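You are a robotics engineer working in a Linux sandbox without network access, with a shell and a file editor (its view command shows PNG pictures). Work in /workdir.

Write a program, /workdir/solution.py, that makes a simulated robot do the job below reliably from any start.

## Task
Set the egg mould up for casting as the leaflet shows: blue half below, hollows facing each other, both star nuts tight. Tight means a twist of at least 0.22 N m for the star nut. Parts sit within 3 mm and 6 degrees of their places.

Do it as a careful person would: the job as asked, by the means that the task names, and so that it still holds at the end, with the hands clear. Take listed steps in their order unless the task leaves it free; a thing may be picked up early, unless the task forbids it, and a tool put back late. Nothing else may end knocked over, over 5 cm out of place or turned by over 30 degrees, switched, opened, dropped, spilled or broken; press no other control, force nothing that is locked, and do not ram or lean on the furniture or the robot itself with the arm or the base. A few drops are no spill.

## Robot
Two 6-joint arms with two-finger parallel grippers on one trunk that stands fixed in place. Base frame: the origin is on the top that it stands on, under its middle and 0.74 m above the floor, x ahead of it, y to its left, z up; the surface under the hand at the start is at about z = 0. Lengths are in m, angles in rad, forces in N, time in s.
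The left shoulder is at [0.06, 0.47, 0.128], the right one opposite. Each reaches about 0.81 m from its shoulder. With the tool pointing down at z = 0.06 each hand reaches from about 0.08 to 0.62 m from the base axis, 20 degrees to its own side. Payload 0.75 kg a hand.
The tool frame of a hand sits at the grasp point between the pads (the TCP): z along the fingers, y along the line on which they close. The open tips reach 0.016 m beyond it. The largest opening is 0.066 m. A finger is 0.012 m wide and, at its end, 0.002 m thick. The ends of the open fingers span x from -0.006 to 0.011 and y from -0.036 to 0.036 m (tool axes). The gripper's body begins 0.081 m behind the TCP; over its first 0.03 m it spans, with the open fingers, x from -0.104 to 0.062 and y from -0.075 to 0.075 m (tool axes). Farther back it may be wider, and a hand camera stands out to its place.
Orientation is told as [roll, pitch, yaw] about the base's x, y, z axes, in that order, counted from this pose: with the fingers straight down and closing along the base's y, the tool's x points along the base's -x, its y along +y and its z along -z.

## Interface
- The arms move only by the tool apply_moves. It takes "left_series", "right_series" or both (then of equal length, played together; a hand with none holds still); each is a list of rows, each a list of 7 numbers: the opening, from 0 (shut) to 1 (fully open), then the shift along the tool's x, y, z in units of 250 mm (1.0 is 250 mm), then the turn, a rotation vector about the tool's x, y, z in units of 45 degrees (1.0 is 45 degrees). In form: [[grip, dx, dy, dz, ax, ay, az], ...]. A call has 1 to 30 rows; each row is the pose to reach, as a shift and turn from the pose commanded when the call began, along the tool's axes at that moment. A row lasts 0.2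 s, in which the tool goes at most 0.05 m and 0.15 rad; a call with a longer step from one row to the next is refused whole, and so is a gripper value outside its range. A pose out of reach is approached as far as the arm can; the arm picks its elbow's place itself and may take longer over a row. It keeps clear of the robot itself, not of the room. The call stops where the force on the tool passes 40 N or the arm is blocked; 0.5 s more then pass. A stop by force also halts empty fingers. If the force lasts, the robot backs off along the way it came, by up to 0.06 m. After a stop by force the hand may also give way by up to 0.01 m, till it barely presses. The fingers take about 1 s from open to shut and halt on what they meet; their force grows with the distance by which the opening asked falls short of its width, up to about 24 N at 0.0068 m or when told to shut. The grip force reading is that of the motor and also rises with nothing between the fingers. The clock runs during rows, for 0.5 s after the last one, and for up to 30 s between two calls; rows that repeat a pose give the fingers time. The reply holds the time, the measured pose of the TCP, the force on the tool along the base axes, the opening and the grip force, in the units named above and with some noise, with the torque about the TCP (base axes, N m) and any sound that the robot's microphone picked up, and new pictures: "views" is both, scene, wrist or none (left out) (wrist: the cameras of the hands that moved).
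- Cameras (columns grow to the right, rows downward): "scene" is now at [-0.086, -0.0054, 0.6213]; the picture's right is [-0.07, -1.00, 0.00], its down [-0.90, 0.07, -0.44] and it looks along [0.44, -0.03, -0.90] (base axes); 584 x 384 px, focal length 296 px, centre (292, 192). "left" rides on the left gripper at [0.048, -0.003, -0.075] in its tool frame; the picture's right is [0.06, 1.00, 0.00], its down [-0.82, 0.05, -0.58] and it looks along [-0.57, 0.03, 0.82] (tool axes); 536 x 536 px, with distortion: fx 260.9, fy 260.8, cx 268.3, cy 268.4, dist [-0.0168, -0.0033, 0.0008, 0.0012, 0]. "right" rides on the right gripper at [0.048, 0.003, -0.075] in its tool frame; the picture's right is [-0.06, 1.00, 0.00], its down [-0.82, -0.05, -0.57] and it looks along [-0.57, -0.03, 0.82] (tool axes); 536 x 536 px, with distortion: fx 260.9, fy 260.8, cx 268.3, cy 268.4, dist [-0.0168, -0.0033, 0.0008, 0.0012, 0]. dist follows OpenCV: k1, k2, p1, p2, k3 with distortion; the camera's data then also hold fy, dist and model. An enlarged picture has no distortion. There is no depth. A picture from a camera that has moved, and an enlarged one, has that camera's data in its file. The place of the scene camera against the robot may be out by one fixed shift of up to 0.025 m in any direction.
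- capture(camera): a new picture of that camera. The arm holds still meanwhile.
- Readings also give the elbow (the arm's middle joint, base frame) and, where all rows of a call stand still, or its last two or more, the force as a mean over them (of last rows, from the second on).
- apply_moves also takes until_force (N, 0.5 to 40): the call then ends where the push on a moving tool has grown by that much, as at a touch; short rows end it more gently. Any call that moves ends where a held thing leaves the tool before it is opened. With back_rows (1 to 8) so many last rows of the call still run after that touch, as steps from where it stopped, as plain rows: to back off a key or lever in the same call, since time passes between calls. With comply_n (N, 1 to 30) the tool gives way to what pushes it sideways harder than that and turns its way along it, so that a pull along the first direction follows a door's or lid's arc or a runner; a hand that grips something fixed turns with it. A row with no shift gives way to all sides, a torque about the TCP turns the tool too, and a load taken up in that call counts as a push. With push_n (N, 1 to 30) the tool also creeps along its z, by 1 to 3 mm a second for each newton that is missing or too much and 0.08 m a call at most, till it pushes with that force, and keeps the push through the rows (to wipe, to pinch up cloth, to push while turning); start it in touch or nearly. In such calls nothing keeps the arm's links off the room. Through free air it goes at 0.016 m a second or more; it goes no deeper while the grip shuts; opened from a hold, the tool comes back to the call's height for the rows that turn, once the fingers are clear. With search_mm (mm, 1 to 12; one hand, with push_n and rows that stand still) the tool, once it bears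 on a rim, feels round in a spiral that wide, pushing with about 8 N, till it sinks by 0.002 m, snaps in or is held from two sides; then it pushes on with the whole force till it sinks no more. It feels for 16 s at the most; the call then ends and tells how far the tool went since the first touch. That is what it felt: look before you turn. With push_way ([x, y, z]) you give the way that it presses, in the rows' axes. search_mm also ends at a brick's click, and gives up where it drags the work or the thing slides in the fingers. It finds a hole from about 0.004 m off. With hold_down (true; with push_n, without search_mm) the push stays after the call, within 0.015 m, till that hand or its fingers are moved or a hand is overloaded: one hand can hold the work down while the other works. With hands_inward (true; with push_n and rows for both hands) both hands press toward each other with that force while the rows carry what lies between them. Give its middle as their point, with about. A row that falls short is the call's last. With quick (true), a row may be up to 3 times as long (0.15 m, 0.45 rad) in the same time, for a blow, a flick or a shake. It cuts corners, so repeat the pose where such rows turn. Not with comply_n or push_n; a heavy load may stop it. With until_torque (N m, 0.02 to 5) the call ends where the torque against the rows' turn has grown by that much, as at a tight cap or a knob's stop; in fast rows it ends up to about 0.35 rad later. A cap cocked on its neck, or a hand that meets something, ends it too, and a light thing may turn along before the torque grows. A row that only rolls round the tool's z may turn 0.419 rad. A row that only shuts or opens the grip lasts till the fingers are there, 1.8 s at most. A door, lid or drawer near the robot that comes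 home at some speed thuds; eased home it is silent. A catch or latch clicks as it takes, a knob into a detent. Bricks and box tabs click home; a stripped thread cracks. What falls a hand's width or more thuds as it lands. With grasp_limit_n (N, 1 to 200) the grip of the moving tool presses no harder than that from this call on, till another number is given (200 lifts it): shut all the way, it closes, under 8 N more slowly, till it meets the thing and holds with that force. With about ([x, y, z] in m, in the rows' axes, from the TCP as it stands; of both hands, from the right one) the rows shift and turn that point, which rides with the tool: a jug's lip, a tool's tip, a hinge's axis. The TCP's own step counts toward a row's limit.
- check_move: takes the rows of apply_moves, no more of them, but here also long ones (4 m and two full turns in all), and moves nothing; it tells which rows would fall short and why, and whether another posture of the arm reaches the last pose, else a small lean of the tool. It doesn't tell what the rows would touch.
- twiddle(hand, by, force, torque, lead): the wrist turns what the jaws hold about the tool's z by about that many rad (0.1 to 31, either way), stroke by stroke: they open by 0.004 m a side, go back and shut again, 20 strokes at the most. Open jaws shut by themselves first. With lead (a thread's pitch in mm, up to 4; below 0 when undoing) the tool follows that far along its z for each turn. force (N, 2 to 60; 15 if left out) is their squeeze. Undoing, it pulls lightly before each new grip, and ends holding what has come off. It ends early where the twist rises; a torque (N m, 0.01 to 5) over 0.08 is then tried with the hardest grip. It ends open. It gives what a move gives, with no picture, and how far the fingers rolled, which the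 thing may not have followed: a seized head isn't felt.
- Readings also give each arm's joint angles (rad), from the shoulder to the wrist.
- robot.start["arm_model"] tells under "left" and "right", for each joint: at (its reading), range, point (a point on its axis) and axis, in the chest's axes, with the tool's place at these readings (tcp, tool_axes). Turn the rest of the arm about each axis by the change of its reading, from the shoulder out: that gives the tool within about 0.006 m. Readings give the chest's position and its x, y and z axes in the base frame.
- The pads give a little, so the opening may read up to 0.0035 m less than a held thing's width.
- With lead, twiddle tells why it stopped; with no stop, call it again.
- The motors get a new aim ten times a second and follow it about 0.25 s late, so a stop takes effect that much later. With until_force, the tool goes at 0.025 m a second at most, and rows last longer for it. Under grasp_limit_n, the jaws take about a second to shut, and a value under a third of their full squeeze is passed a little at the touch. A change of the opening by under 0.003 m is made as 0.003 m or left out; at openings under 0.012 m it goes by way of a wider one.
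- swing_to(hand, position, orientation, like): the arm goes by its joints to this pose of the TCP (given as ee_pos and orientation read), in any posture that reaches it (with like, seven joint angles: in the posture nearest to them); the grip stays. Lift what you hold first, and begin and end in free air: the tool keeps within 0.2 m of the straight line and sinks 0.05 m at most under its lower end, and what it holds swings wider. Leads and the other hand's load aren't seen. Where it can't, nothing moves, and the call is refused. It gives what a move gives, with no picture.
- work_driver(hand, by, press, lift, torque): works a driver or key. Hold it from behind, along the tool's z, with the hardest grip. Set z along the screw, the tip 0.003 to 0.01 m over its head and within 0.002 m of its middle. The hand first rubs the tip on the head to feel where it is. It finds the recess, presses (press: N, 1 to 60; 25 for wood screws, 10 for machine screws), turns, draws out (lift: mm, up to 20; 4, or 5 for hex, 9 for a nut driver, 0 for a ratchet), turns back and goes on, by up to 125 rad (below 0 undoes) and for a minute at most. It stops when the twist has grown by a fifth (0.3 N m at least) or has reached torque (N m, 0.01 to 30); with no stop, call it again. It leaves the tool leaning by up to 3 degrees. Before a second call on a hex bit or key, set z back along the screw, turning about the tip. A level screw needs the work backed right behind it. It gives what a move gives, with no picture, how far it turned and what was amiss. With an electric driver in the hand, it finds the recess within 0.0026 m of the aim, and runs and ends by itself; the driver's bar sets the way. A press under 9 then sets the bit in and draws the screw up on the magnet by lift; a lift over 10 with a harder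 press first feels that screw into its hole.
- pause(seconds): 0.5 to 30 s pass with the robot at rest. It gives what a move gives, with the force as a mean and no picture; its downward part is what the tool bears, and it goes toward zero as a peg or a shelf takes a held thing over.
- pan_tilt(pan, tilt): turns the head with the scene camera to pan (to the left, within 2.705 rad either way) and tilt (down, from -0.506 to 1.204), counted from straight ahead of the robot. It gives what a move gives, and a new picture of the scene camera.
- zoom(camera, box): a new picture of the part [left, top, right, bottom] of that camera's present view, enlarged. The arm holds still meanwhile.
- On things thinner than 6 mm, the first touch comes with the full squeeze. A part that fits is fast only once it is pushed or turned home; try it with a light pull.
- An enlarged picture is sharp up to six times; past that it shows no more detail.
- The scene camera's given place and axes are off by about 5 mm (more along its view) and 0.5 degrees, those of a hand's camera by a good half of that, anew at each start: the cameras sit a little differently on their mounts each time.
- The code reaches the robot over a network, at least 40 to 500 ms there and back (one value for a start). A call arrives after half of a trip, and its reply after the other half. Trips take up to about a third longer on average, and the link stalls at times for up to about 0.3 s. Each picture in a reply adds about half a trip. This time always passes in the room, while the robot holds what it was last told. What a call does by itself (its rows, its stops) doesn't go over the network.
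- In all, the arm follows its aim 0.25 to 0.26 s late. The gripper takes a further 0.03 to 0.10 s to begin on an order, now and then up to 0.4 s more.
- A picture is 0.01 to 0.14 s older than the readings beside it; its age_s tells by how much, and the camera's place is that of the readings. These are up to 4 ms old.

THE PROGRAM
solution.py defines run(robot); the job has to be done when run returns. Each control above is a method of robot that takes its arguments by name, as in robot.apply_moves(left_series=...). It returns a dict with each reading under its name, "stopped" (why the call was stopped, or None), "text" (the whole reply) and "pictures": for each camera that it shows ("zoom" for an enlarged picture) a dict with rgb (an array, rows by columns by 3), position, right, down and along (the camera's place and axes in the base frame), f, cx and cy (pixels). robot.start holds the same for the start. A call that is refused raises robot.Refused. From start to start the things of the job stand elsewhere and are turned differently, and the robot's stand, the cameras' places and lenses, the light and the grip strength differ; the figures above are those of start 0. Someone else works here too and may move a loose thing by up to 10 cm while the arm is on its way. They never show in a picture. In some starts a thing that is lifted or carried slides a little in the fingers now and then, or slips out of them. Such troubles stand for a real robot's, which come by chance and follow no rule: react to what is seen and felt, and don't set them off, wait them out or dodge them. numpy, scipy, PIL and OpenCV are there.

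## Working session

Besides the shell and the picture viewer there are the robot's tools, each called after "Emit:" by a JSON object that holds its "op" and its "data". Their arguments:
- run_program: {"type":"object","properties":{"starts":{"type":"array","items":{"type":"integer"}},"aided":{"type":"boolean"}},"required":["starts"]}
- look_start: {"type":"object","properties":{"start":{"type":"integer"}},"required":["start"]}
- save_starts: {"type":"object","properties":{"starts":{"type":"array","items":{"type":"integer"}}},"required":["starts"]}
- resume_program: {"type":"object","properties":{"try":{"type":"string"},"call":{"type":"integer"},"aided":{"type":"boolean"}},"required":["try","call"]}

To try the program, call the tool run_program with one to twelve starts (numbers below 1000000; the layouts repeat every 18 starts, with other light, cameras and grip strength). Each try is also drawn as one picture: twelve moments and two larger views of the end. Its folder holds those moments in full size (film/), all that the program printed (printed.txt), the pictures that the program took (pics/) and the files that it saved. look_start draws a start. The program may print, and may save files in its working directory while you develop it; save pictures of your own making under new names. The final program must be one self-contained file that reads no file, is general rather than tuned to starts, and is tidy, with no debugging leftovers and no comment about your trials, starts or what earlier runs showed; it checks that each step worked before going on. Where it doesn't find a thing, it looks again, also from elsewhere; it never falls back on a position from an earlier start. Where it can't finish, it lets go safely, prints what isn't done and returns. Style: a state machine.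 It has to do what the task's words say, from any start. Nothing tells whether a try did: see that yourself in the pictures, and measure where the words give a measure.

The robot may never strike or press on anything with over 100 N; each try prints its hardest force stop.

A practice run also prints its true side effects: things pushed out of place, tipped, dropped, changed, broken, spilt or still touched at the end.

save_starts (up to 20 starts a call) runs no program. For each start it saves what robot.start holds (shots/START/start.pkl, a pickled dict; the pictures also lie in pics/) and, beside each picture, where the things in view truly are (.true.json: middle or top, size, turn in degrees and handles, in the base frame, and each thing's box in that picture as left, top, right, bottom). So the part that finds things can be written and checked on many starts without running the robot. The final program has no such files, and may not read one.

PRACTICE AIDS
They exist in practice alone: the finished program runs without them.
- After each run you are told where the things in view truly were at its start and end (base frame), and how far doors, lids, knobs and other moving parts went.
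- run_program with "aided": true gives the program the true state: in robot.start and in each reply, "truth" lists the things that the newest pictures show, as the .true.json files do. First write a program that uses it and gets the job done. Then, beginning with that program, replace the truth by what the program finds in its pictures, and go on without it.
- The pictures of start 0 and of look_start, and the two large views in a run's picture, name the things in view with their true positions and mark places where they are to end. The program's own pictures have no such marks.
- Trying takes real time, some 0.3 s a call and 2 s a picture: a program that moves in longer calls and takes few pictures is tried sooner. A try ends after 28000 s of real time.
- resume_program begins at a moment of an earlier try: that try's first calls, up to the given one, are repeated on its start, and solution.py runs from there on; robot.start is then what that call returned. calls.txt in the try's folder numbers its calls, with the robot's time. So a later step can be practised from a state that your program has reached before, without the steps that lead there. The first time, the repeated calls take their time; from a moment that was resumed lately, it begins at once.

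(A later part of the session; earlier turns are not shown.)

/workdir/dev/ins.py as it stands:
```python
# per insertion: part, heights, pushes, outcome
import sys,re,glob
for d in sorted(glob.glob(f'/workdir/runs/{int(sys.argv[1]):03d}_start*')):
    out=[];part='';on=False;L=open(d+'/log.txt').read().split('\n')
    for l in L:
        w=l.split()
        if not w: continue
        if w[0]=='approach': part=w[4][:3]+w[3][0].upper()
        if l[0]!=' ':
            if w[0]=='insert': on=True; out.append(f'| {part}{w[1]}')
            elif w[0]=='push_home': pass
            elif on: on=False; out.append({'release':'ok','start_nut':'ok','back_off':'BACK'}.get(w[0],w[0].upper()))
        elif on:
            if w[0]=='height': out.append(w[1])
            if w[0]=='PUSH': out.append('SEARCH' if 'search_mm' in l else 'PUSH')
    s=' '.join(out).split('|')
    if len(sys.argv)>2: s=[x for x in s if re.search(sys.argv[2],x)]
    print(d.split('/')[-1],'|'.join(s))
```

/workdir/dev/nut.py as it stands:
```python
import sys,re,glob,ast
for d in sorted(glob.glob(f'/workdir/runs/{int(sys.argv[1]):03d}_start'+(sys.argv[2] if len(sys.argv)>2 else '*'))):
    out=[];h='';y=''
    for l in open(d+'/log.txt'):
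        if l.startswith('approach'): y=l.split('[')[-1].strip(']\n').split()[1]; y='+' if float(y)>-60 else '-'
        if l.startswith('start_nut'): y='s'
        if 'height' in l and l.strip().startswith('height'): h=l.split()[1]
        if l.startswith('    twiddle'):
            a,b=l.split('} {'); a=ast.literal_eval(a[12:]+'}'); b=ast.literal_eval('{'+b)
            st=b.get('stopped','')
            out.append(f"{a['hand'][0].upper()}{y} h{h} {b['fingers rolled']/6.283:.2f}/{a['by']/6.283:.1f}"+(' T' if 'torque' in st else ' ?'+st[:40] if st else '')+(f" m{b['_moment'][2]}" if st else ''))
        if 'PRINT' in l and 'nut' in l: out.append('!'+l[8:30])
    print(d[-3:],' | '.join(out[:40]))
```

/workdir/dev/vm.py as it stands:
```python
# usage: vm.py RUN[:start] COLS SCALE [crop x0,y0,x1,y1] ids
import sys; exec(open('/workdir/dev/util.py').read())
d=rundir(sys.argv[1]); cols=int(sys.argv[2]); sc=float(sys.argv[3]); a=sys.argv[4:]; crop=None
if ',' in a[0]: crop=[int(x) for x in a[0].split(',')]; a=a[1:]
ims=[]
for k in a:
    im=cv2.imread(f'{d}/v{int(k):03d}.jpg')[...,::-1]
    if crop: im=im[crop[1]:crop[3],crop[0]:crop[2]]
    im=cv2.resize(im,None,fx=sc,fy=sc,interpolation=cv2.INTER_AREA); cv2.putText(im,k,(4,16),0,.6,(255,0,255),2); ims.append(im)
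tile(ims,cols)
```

```bash
cd /workdir; python3 dev/nut.py 027 | sed 's/ m-\?[0-9.]*//g' | cut -c1-420; python3 dev/ins.py 027 | cut -c1-260
```

```text
162 Ls h8.2 2.00/2.0 | Rs h8.6 2.00/2.0 | L+ h5.9 2.40/2.4 | R- h5.7 2.40/2.4 | L+ h2.6 1.62/1.6 | R- h2.6 1.61/1.6 | L+ h0.8 0.41/0.8 T | R- h0.2 0.46/0.8 ?the force on the tool changed by asuch | L+ h-0.0 0.03/0.8 T | R- h0.1 0.00/0.8 T | R- h0.4 0.00/0.8 T
163 Rs h12.0 2.00/2.0 | Ls h8.7 2.00/2.0 | R- h6.4 2.40/2.4 | L+ h5.7 2.40/2.4 | R- h2.3 1.36/1.4 | L+ h1.8 0.93/0.9 | R- h0.7 0.80/0.8 | L+ h0.8 0.80/0.8 | R- h-0.1 0.07/0.8 T | L+ h-0.4 0.02/0.8 T | R- h-0.1 0.02/0.8 T | L+ h0.3 0.03/0.8 T
165 Ls h8.6 2.00/2.0 | Rs h9.6 2.00/2.0 | L+ h5.8 2.14/2.4 | R- h5.9 2.40/2.4 | L+ h2.1 1.23/1.2 | R- h2.2 1.26/1.3 | L+ h0.5 0.80/0.8 | R- h0.7 0.80/0.8 | L+ h-0.1 0.24/0.8 T | R- h0.1 0.09/0.8 T | L+ h0.0 0.37/0.8 ?the grip shut on nothing | R- h0.0 0.37/0.8 T | L+ h0.0 0.18/0.8 T | R- h-0.0 0.16/0.8 T | L+ h0.4 0.19/0.8 T | R- h-0.1 0.16/0.8 T | L+ h0.2 0.21/0.8 T | R- h-0.0 0.09/0.8 T | L+ h0.2 0.17/0.8 T | L+ h0
166 Ls h7.9 2.00/2.0 | Rs h11.2 1.03/2.0 | R- h7.8 2.14/2.4 | L+ h5.9 2.40/2.4 | R- h4.4 2.40/2.4 | L+ h1.9 1.04/1.0 | R- h1.3 0.80/0.8 | L+ h0.5 0.70/0.8 T | R- h0.2 0.33/0.8 T | L+ h-0.2 0.02/0.8 T | R- h-0.3 0.00/0.8 T
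167 Ls h8.6 2.00/2.0 | Rs h7.8 2.00/2.0 | L+ h6.0 2.40/2.4 | R- h4.9 2.40/2.4 | L+ h2.8 1.76/1.8 | R- h1.6 0.80/0.8 | L+ h0.3 0.44/0.8 ?the grip shut on nothing | R- h0.8 0.80/0.8 | L+ h-0.0 0.11/0.8 T | R- h0.0 0.03/0.8 T | L+ h0.3 0.07/0.8 T | R- h0.3 0.03/0.8 T
168 Ls h7.3 2.00/2.0 | Rs h8.4 2.00/2.0 | L+ h5.3 2.40/2.4 | R- h5.6 2.40/2.4 | L+ h2.3 1.37/1.4 | R- h2.4 1.47/1.5 | L+ h0.2 0.55/0.8 T | R- h0.6 0.56/0.8 T | L+ h-0.1 0.03/0.8 T | R- h0.5 0.02/0.8 T
171 Rs h8.0 2.00/2.0 | Ls h7.9 2.00/2.0 | R- h4.9 2.40/2.4 | L+ h5.1 2.40/2.4 | R- h1.7 0.91/0.9 | L+ h2.1 1.23/1.2 | R- h0.9 0.80/0.8 | L+ h0.7 0.69/0.8 T | R- h-0.1 0.21/0.8 T | L+ h0.1 0.07/0.8 T | R- h-0.5 0.01/0.8 T
174 Ls h8.0 1.37/2.0 | Rs h8.2 2.00/2.0 | L+ h5.8 1.80/2.4 | R- h5.1 2.40/2.4 | L+ h3.5 1.45/2.3 | R- h2.1 1.18/1.2 | L+ h1.5 0.80/0.8 | R- h0.7 0.66/0.8 T | L+ h0.7 0.54/0.8 T | R- h-0.4 0.02/0.8 T | L+ h0.3 0.11/0.8 T
175 !approach: the star nut | Rs h7.6 2.00/2.0 | Ls h8.5 2.00/2.0 | R- h5.0 2.40/2.4 | L+ h5.8 2.40/2.4 | R- h2.0 1.14/1.1 | L+ h2.6 1.58/1.6 | R- h0.5 0.71/0.8 T | L+ h-0.4 0.42/0.8 T | R- h0.0 0.02/0.8 T | L+ h-0.7 0.00/0.8 T
177 Ls h7.5 1.17/2.0 | Rs h13.4 2.00/2.0 | R- h7.3 2.40/2.4 | L+ h6.6 0.95/2.4 | L+ h5.4 1.84/2.4 | R- h3.1 1.97/2.0 | L+ h2.8 1.47/1.7 | R- h0.6 0.65/0.8 T | L+ h0.6 0.80/0.8 | R- h-0.2 0.03/0.8 T | L+ h0.3 0.12/0.8 T | L+ h0.4 0.08/0.8 T
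178 Rs h7.8 2.00/2.0 | Rs h7.5 0.84/2.0 | R- h5.2 2.40/2.4 | L+ h5.3 1.53/2.4 | R- h2.3 1.35/1.3 | L+ h4.0 1.23/2.4 | L+ h2.5 1.07/1.5 | R- h0.5 0.58/0.8 T | L+ h1.2 0.80/0.8 | R- h-0.0 0.08/0.8 T | L+ h-0.0 0.36/0.8 ?the grip shut on nothing | L+ h-0.4 0.17/0.8 T | L+ h-0.1 0.15/0.8 T
179 Ls h8.4 2.00/2.0 | Rs h8.8 2.00/2.0 | L+ h5.2 2.40/2.4 | R- h5.7 2.03/2.4 ?the grip shut on nothing | L+ h2.4 1.41/1.4 | R- h3.8 2.40/2.4 | L+ h-0.2 0.52/0.8 T | R- h0.9 0.00/0.8 T | R- h1.0 0.00/0.8 T | L+ h-0.6 0.02/0.8 T
027_start162 | guiR#30 4.2 -0.6 ok | guiR#63 13.9 SEARCH 10.0 BACK | guiR#77 10.8 SEARCH -2.1 -2.1 1.4 ok | bluL#115 30.6 14.6 2.2 1.6 ok | pinL#153 10.2 1.2 ok | jacR#187 38.9 28.6 27.2 23.6 SEARCH 22.9 22.9 BACK | jacR#213 36.6 24.7 9.4 0.8 ok | jacL#256 15.
027_start163 | guiR#30 3.1 -0.8 ok | guiR#62 4.1 -0.6 ok | bluL#104 30.4 14.2 3.0 1.8 ok | pinL#139 10.1 0.7 ok | jacR#169 39.0 24.2 9.4 2.2 ok | jacL#215 16.6 4.5 0.8 ok | claR#253 26.5 10.7 0.4 ok | spaL#281 15.7 3.2 -3.7 ok | spaR#311 16.0 3.3 -2.6 ok | sta
027_start165 | guiR#28 4.4 -1.2 ok | guiR#60 5.5 -0.4 ok | bluL#93 30.4 14.3 2.4 0.8 ok | pinL#127 10.6 1.0 ok | jacL#177 38.3 26.6 23.2 SEARCH 21.6 21.6 BACK | pinR#245 10.1 0.4 ok | jacR#275 35.9 21.2 6.6 0.8 ok | jacR#318 15.9 4.0 1.1 ok | claL#356 26.0 8.8
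027_start166 | guiR#30 4.2 -0.8 ok | guiR#69 4.1 -0.2 ok | bluL#106 31.9 15.0 2.2 1.4 ok | pinL#139 9.5 0.6 ok | jacR#174 37.4 21.4 6.1 0.2 ok | jacL#209 13.9 2.1 0.2 ok | claR#260 24.4 9.2 -0.1 ok | spaL#294 15.6 3.2 -3.4 ok | spaR#325 15.6 3.1 -3.1 ok | staL
027_start167 | guiR#31 3.7 -0.5 ok | guiR#61 4.2 -0.3 ok | bluL#105 32.2 16.6 1.5 1.1 ok | pinL#144 10.3 1.4 ok | jacR#187 36.8 21.9 5.2 1.5 ok | jacL#230 15.3 3.5 1.1 ok | claR#265 26.5 9.8 1.3 ok | spaR#294 16.8 3.3 -2.9 ok | spaL#323 16.4 4.0 -1.7 ok | staL
027_start168 | guiR#30 4.0 0.1 ok | guiR#61 4.6 -0.2 ok | bluL#110 32.1 16.1 2.7 1.7 ok | pinL#144 9.0 1.4 ok | jacR#179 37.1 20.8 5.1 1.3 ok | jacL#218 16.1 3.5 0.6 ok | claR#257 25.4 9.4 1.7 ok | spaR#288 16.3 2.5 -3.0 ok | spaR#322 16.2 3.6 -1.2 ok | staL#3
027_start171 | guiR#28 3.2 -0.2 ok | guiR#60 2.5 0.1 ok | bluL#90 32.7 17.3 3.3 0.5 ok | pinL#124 9.9 0.7 ok | jacR#152 36.2 20.5 4.7 0.8 ok | jacL#188 16.1 4.0 0.9 ok | claR#226 26.1 10.1 1.1 ok | spaR#255 15.5 3.0 -3.0 ok | spaL#285 16.5 3.8 -2.8 ok | staR#3
027_start174 | guiR#29 4.2 -0.1 ok | guiR#70 3.3 0.0 ok | bluR#111 36.1 36.0 SEARCH 23.4 23.4 19.4 SEARCH 1.9 1.9 1.4 ok | pinL#166 11.4 0.8 ok | jacR#201 35.5 20.1 5.6 1.6 ok | jacL#236 15.4 3.8 2.2 ok | claR#276 25.2 8.4 1.7 ok | spaR#307 21.1 14.6 6.8 -2.2 
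027_start175 | guiR#32 4.2 -0.2 ok | guiR#63 4.5 -0.1 ok | bluL#95 32.2 15.6 3.4 1.5 ok | pinL#142 11.0 1.4 ok | jacR#178 36.4 21.9 5.8 1.7 ok | jacL#210 18.2 6.6 2.0 ok | claL#256 26.7 11.6 0.1 ok | spaR#285 15.9 2.8 -3.7 ok | spaL#316 16.1 3.9 -3.2 ok | staR
027_start177 | guiR#35 4.4 0.4 ok | guiR#66 5.5 0.2 ok | bluL#105 35.5 31.8 12.3 1.9 ok | pinL#158 8.0 2.0 ok | jacR#196 36.8 21.7 7.5 1.1 ok | jacL#233 14.8 2.6 2.3 ok | claR#275 25.8 10.5 1.4 ok | spaR#304 16.3 3.7 -3.1 ok | spaL#338 17.4 16.3 SEARCH 14.7 14
027_start178 | guiR#26 4.9 -0.3 ok | guiR#55 4.4 -0.1 ok | bluR#88 32.6 16.2 3.8 1.0 ok | pinL#134 9.8 1.4 ok | jacR#168 36.1 21.6 6.3 0.7 ok | jacL#201 13.6 2.9 1.0 ok | claR#242 26.1 10.0 1.3 ok | spaR#270 15.7 2.6 -3.1 ok | spaL#301 14.6 2.0 -2.7 ok | staR#
027_start179 | guiR#29 3.0 -0.0 ok | guiR#60 5.4 -0.2 ok | bluL#108 30.2 12.7 1.4 ok | pinL#152 10.2 1.9 ok | jacR#188 35.6 18.4 3.6 0.4 ok | jacL#233 14.5 5.1 1.3 ok | claL#294 28.5 11.4 1.4 ok | spaR#323 15.5 2.9 -3.6 ok | spaR#353 15.6 -2.2 -1.9 ok | staL#3
```

```bash
cd /workdir && awk '/^approach #1[3-9][0-9]/{p=1} /^approach #2[4-9][0-9]/{p=0} p' runs/027_start165/log.txt | cut -c1-140 | grep -v "spout\|core pin\|leaflet\|pin block\|star nut\|spacer\|clamp" | sed -n 18,120p
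```

```text
descend #153 t235
      line [  1.2   1.9 -22.5][0.4 0.3 0.3] left [ 0.9 -0.2 -0.6][-0.0  0.0 -0.1]
    v44 jacket ok s0.79 n203 u0.4 [-0.0  0.2 -0.1][-0.0 -0.1  0.0]
      line [  0.8   0.1 -24.7][-0.1 -0.1 -0.0] left [ 0.2  0.8 -0.4][ 0.1 -0.1  0.1]
    v45 jacket ok s0.74 n203 u0.8 [ 0.2 -0.1 -0.3][-0.1 -0.2  0.1]
grasp #157 t240
      fingers 0 -> 56.8 moved [0.0 0.0 0.2][0.0 0.0 0.0]
      line [ 0.0  0.0 45.0][0.0 0.0 0.0] left [0.2 0.3 0.6][ 0.2 -0.0 -0.3]
    v46 held jacket ok s0.71 n195 u0.5 [-0.1 -0.1  0.1][ 0.7 -0.0 -0.4]
carry_over #160 t244
sight #163 t252
    v47 held jacket ok s0.67 n194 u0.7 [ 0.4 -0.1 -0.3][-0.2  0.0  0.0]
    v47 base ok s0.78 n30 u0.4 [ 0.4 -0.3 -0.0][ 0.0 -0.1 -0.1]
    v47 pink half ok s0.88 n137 u0.9 [-0.1  0.7  0.4][-0.1  0.0 -0.1]
align #164 t252
      line [ 1.2  1.5 -8.7][-0.1  0.3  0.2] left [ 0.7 -0.0 -0.1][0.1 0.0 0.2]
      line [ 0.7 -0.0 -0.1][0.1 0.0 0.2] left [-0.1  0.2 -0.9][-0.1  0.0 -0.1]
    v48 held jacket ok s0.68 n194 u0.7 [ 0.5 -0.0 -0.3][-0.1  0.0  0.0]
    v48 base ok s0.80 n31 u1.4 [ 0.1 -0.9 -0.6][-0.3 -0.0 -0.0]
    v48 pink half ok s0.88 n139 u0.6 [0.1 0.4 0.2][0.0 0.0 0.0]
      line [ 0.0 -0.2 -6.1][-0.2  0.1 -0.0] left [ 1.5 -1.4  0.2][-0.2 -0.2 -0.1]
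      line [ 1.5 -1.4  0.2][-0.2 -0.2 -0.1] left [-0.7  0.1 -0.7][ 0.0  0.0 -0.0]
      line [-0.7  0.1 -0.7][ 0.0  0.0 -0.0] left [-0.5 -0.2 -0.2][ 0.0  0.1 -0.0]
      line [-0.5 -0.2 -0.2][ 0.0  0.1 -0.0] left [ 0.2 -0.6 -0.3][-0.2  0.0  0.1]
    v49 held jacket ok s0.69 n194 u0.6 [ 0.4 -0.0 -0.2][-0.1 -0.0  0.0]
    v49 base ok s0.71 n28 u2.7 [-0.3 -1.5  0.9][-0.5  0.2  0.1]
    v49 pink half ok s0.86 n126 u2.0 [ 0.1  0.9 -0.4][ 0.3 -0.0  0.0]
      line [ 0.3 -0.3 -0.6][-0.4  0.2  0.2] left [ 0.2 -0.2  1.3][-0.1  0.0  0.1]
    v50 held jacket ok s0.68 n194 u0.5 [ 0.3 -0.0 -0.2][-0.0 -0.0  0.0]
    v50 pink half ok s0.82 n87 u1.0 [-0.0  0.1  0.5][0.2 0.0 0.1]
      line [ 0.2 -0.5  0.7][0.1 0.0 0.1] left [ 0.5 -0.2 -1.3][ 0.0 -0.1 -0.0]
      line [ 0.5 -0.2 -1.3][ 0.0 -0.1 -0.0] left [-0.1  0.3  0.9][-0.1 -0.1 -0.0]
    v51 held jacket ok s0.69 n194 u0.5 [ 0.3 -0.0 -0.2][-0.0 -0.0  0.0]
    v51 pink half ok s0.84 n83 u1.1 [-0.1 -0.1  0.7][0.1 0.1 0.1]
insert #177 t268
      line [  0.0  -0.2 -11.1][0.1 0.0 0.1] left [-0.3  0.4 -2.1][0.1 0.2 0.0] press
      height 38.3
push_home #178 t270
      line [ -0.3   0.4 -15.9][0.1 0.2 0.0] left [ 0.0  0.2 -3.9][0.3 0.3 0.3] press
      height 26.6
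push_home #179 t272
      line [  0.0   0.2 -15.5][0.3 0.3 0.3] left [ -0.3   1.4 -11.2][0.9 0.4 0.0] press
      height 23.2
    PUSH {'push_n': 10, 'search_mm': 4} {'_contact_force': [-4.5, 5.4, 10.1], '_moment': [0.11, -0.14, 0.03], '_opening': 0.0568, 'the  tool
    v52 held jacket NO s0.43 n95 u4.0 [ 0.8 -0.6  1.0][-0.1  0.8 -0.3]
    v52 base ok s0.68 n86 u1.7 [ 0.6 -1.5 -0.6][ 0.2  0.0 -0.2]
    v52 pink half ok s0.83 n138 u3.2 [-1.1  1.6 -0.1][-0.2 -0.0  0.6]
      height 21.6
      height 21.6
back_off #182 t290
    JUMP from s0.39
    v53 held jacket ok s0.88 n51 u2.7 [ 2.3  0.5 15.0][-0.1  1.1 -0.3]
    v53 base ok s0.69 n95 u1.1 [ 0.4  0.3 -0.1][ 0.2  0.1 -0.0]
    v53 pink half ok s0.84 n138 u4.5 [-0.4  3.0  0.2][-0.1  0.0  0.2]
      line [-0.3  3.1 39.1][-0.2  0.0 -0.1] left [-0.3  0.4  9.8][-1.8 -1.0  0.3]
    JUMP from s0.25
    v54 held jacket ok s0.52 n135 u1.8 [-0.1 -0.3  3.8][-0.3 -7.5  0.1]
    anchor False 6 [0.0 0.0 0.0][0.0 0.0 0.0]
    v55 base ok s0.47 n88 u0.9 [ 0.0 -0.4  0.4][ 0.0 -0.1 -0.1]
    v55 pink half NO s0.14 n71 u2.0 [ 0.2 -1.4  0.2][ 0.1  0.0 -0.0]
      line [-0.1 -4.3 32.9][ 5.6 -0.6  0.2] left [-3.2 -2.3 -3.2][ 0.1  0.2 -0.4]
sight #186 t297
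    v56 held jacket NO s0.21 n197 u1.5 [-0.5 -0.3  1.4][0.1 0.1 0.1]
    anchor False 6 [0.0 0.0 0.0][0.0 0.0 0.0]
    anchor False 1 [0.0 0.0 0.0][0.0 0.0 0.0]
      line [-43.2  -2.7  -3.1][ 0.1  0.2 -0.4] left [-16.0  -4.8  -4.0][0.4 1.4 1.3]
    v59 held jacket NO s0.28 n197 u2.6 [0.1 1.3 0.0][-0.3 -0.1 -0.3]
    anchor False 6 [0.0 0.0 0.0][0.0 0.0 0.0]
    v60 base NO s0.38 n91 u1.3 [ 0.4 -0.7  0.1][ 0.2  0.1 -0.3]
    v60 blue half NO s0.09 n58 u2.6 [-2.2  0.6  0.7][-0.0 -0.1 -0.2]
    v60 pink half NO s0.08 n131 u2.3 [-2.0 -0.0  0.6][ 0.0 -0.2  0.0]
      line [63.5 -3.9 -4.2][0.5 1.5 1.4] left [16.8  5.5 -2.4][ 0.1 -0.9  2.4]
    v61 held jacket NO s0.24 n194 u1.7 [ 0.2 -0.9 -0.4][ 0.1 -0.0  0.0]
    anchor False 6 [0.0 0.0 0.0][0.0 0.0 0.0]
    anchor False 1 [0.0 0.0 0.0][0.0 0.0 0.0]
  EXC Trouble('the base is not in sight')
  PRINT sight: the base is not in sight
recover #191 t303
      fingers 0 -> 56.8 moved [ 0.3 -0.3  0.1][-0.1 -0.1  0.2]
      line [ 0.0  0.0 22.0][0.0 0.0 0.0] left [-3.1 -3.6 -5.2][ 0.2  0.0 -1.5]
survey #193 t306
    v64 base ok s0.78 n296 u0.7 [ 0.7  0.3 -0.1][-0.0 -0.1 -0.5]
    v64 jacket ok s0.82 n132 u0.7 [-0.4  0.1  0.1][-0.2 -0.0  0.1]
inspect #201 t312
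    v65 base ok s0.79 n314 u0.2 [-0.1 -0.0 -0.1][ 0.0  0.0 -0.0]
    v65 blue half ok s0.96 n43 u1.7 [1.0 0.6 0.2][-0.0 -0.0 -0.0]
    v65 pink half NO s0.29 n206 u1.5 [0.6 0.5 0.3][ 0.0  0.0 -0.1]
  PRINT the pink half is not to be seen in its place
    v65 guide pin NO s0.39 n23 u2.4 [-0.4 -0.2 -0.2][-1.2 -4.4 -0.0]
    v65 guide pin NO s0.39 n28 u3.7 [0.5 0.3 0.3][-3.5  6.3  0.1]
reroute #203 t315
carry_over #203 t315
put_down #205 t322
    v66 held jacket NO s0.13 n196 u0.8 [-0.1  0.3 -0.3][ 0.0 -0.0 -0.1]
    v66 base ok s0.99 n41 u1.2 [ 0.3  0.4 -0.6][ 0.1 -0.5  0.1]
      line [  1.1   1.9 -40.0][-0.0 -1.1 -0.8] left [-0.9  0.8 -2.2][ 0.1 -0.1 -0.5]
      line [ -0.9   0.8 -13.2][ 0.1 -0.1 -0.5] left [-1.1  1.4 -0.8][ 0.1  0.1 -0.6]
release #208 t326
      fingers 66 -> 66.0 moved [0.4 0.0 0.1][ 0.0 -0.1  0.3]
withdraw #210 t328
      line [ 0.0  0.0 35.0][0.0 0.0 0.0] left [-0.4  1.6  1.3][-0.0 -0.0 -0.5]
    anchor True 3 [-0.6  2.4  3.1][ 0.4 -0.9 -1.3]
    v67 base ok s0.90 n46 u2.1 [ 1.3 -0.3 -0.3][-0.1 -1.2 -0.2]
```

```bash
cd /workdir && for r in 018 020 021 022 023 027; do python3 dev/ins.py $r 2>/dev/null | tr '|' '\n' | awk '/_start/{s=$1} /SEARCH|BACK/{print s,$0}'; done | cut -c1-120
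```

```text
018_start108  pinL#160 20.6 SEARCH 20.1 BACK 
018_start108  pinL#171 20.8 SEARCH 20.4 BACK 
018_start108  pinL#182 20.3 SEARCH 19.8 BACK 
018_start108  pinL#206 21.3 SEARCH 20.5 BACK 
018_start108  pinL#235 19.0 SEARCH 6.2 5.3 BACK 
018_start108  corR#848 27.6 SEARCH 23.3 20.4 PUSH -2.5 ok 
018_start109  bluL#87 30.6 11.0 8.4 BACK 
018_start109  bluL#98 32.6 12.7 8.4 BACK 
018_start109  bluL#110 32.4 13.8 8.5 BACK 
018_start109  bluL#126 30.4 11.9 8.6 BACK 
018_start109  staL#448 9.9 SEARCH 8.3 ok 
018_start120  staL#409 15.2 SEARCH 7.4 ok 
020_start126  jacL#212 18.0 12.3 SEARCH 5.9 4.2 SEARCH 1.9 ok 
020_start126  claR#249 35.7 SEARCH 3.8 2.1 ok 
020_start126  spaL#314 24.3 SEARCH -1.0 3.2 SEARCH -0.9 ok 
020_start126  corL#587 26.0 BACK 
020_start126  corL#594 25.7 BACK 
020_start126  corL#604 34.1 BACK 
020_start126  corL#614 24.6 22.9 SEARCH 20.7 BACK 
020_start126  corL#637 33.0 BACK 
020_start126  corL#684 22.5 11.9 SEARCH -2.0 -2.2 ok 
020_start129  claL#268 35.8 SEARCH 16.5 13.2 SEARCH 14.6 BACK 
020_start129  claL#300 37.1 SEARCH 34.6 BACK 
020_start129  spaR#381 24.5 SEARCH 0.7 1.4 ok 
020_start129  corR#663 23.9 10.0 5.7 SEARCH 5.1 BACK 
020_start129  corR#674 34.8 BACK 
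020_start129  corR#682 33.4 BACK 
020_start129  corR#693 23.3 7.5 5.8 SEARCH 5.7 BACK 
020_start129  corR#708 34.4 BACK 
020_start129  corR#762 22.6 7.9 6.3 SEARCH 6.1 BACK 
020_start129  corR#777 22.7 7.6 6.4 SEARCH 6.6 BACK 
020_start129  corR#787 24.6 9.0 5.3 SEARCH 5.4 BACK 
020_start129  corR#800 22.2 7.0 5.7 SEARCH 6.2 BACK 
020_start129  corR#827 28.6 BACK 
020_start129  corL#878 21.4 11.9 SEARCH 0.3 1.9 ok 
020_start129  corL#998 22.8 6.7 4.3 SEARCH 4.4 BACK 
020_start129  corL#1014 22.4 8.0 6.3 SEARCH 5.9 BACK 
020_start129  corL#1044 35.0 BACK 
020_start129  corL#1069 33.1 BACK 
020_start129  corL#1080 33.4 BACK 
020_start129  corR#1127 25.4 18.9 SEARCH -0.2 -0.2 ok 
020_start129  corR#1188 27.7 BACK 
020_start129  corR#1202 27.8 BACK 
020_start129  corR#1215 28.2 BACK 
020_start130  claR#293 30.0 SEARCH 13.1 12.5 SEARCH 10.5 BACK 
020_start130  staR#447 16.0 SEARCH 8.7 ok 
020_start130  corL#657 27.8 BACK 
023_start145  jacL#196 19.5 11.8 6.7 SEARCH 1.0 1.0 ok 
023_start147  spaR#281 24.2 SEARCH -3.0 -3.0 -0.4 ok 
023_start147  staR#375 15.6 SEARCH 9.0 9.0 ok 
023_start149  pinL#130 20.6 SEARCH 19.4 BACK 
023_start149  pinL#151 19.5 SEARCH 20.2 BACK 
023_start149  spaL#351 23.3 SEARCH -2.5 -2.5 2.3 ok 
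023_start150  pinL#121 20.7 SEARCH 19.5 BACK 
023_start150  pinL#145 21.1 SEARCH 20.0 BACK 
023_start150  pinL#165 19.4 SEARCH 1.9 1.9 2.0 ok 
023_start150  claR#294 35.9 BACK 
023_start153  guiR#30 11.8 SEARCH 10.2 BACK 
023_start153  pinL#148 20.7 SEARCH 19.5 BACK 
023_start153  pinL#174 20.7 SEARCH 19.6 BACK 
023_start153  pinL#195 20.7 SEARCH 19.8 BACK 
023_start157  corR#563 21.9 18.8 SEARCH 0.8 0.8 0.9 ok 
023_start161  staL#341 12.8 12.9 SEARCH 6.4 6.4 ok 
023_start161  corR#507 21.3 18.1 SEARCH 1.2 1.2 2.7 ok 
027_start162  guiR#63 13.9 SEARCH 10.0 BACK 
027_start162  guiR#77 10.8 SEARCH -2.1 -2.1 1.4 ok 
027_start162  jacR#187 38.9 28.6 27.2 23.6 SEARCH 22.9 22.9 BACK 
027_start162  corR#558 22.1 15.6 SEARCH -1.3 -1.3 -0.8 ok 
027_start162  corL#614 28.3 BACK 
027_start163  staR#340 15.0 SEARCH 7.7 7.7 ok 
027_start165  jacL#177 38.3 26.6 23.2 SEARCH 21.6 21.6 BACK 
027_start165  corR#750 28.3 BACK 
027_start166  staR#392 15.4 SEARCH 7.7 7.7 ok 
027_start168  corR#546 21.9 17.5 SEARCH 0.6 0.5 0.5 ok 
027_start174  bluR#111 36.1 36.0 SEARCH 23.4 23.4 19.4 SEARCH 1.9 1.9 1.4 ok 
027_start174  corR#590 22.3 17.9 SEARCH -1.0 -1.0 -0.8 ok 
027_start174  corR#649 28.1 BACK 
027_start177  spaL#338 17.4 16.3 SEARCH 14.7 14.7 BACK 
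027_start177  staR#439 15.9 SEARCH 8.5 8.5 ok 
```

```bash
cd /workdir && python3 dev/vm.py 27:165 3 0.4 51 52 53 54 55 56; grep -n "PUSH" runs/027_start165/log.txt runs/027_start162/log.txt | cut -c1-420
```

```text
runs/027_start165/log.txt:329:    PUSH {'push_n': 10, 'search_mm': 4} {'_contact_force': [-4.5, 5.4, 10.1], '_moment': [0.11, -0.14, 0.03], '_opening': 0.0568, 'the  tool went since the first touch': [-0.0015, 0.0002, -0.0024]}
runs/027_start162/log.txt:136:    PUSH {'push_n': 10, 'search_mm': 4} {'_contact_force': [2.4, 7.5, 10.2], '_moment': [-0.05, -0.01, 0.0], '_opening': 0.0087, 'the  tool went since the first touch': [0.0009, 0.0031, -0.0038]}
runs/027_start162/log.txt:176:    PUSH {'push_n': 10, 'search_mm': 4} {'stopped': 'stopped in row 2 (right hand): it sank and bears again, or is held from two sides; the commanded pose is now the measured one', '_contact_force': [0.2, 0.0, 4.1], '_moment': [-0.13, 0.04, -0.02], '_opening': 0.0087, 'the  tool went since the first touch': [0.0006, 0.0003, -0.011], 'stopped in row 2 ( hand)': 'it sank and bears again, o
runs/027_start162/log.txt:374:    PUSH {'push_n': 10, 'search_mm': 4} {'_contact_force': [1.8, 9.9, 8.8], '_moment': [-0.32, 0.21, -0.12], '_opening': 0.0565, 'the  tool went since the first touch': [0.0013, 0.0066, -0.0011]}
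runs/027_start162/log.txt:1218:    PUSH {'push_n': 10, 'search_mm': 4} {'_contact_force': [-0.8, -2.4, 10.0], '_moment': [0.07, -0.05, 0.12], '_opening': 0.0127, 'the  tool went since the first touch': [-0.0007, -0.0016, -0.0008]}
```

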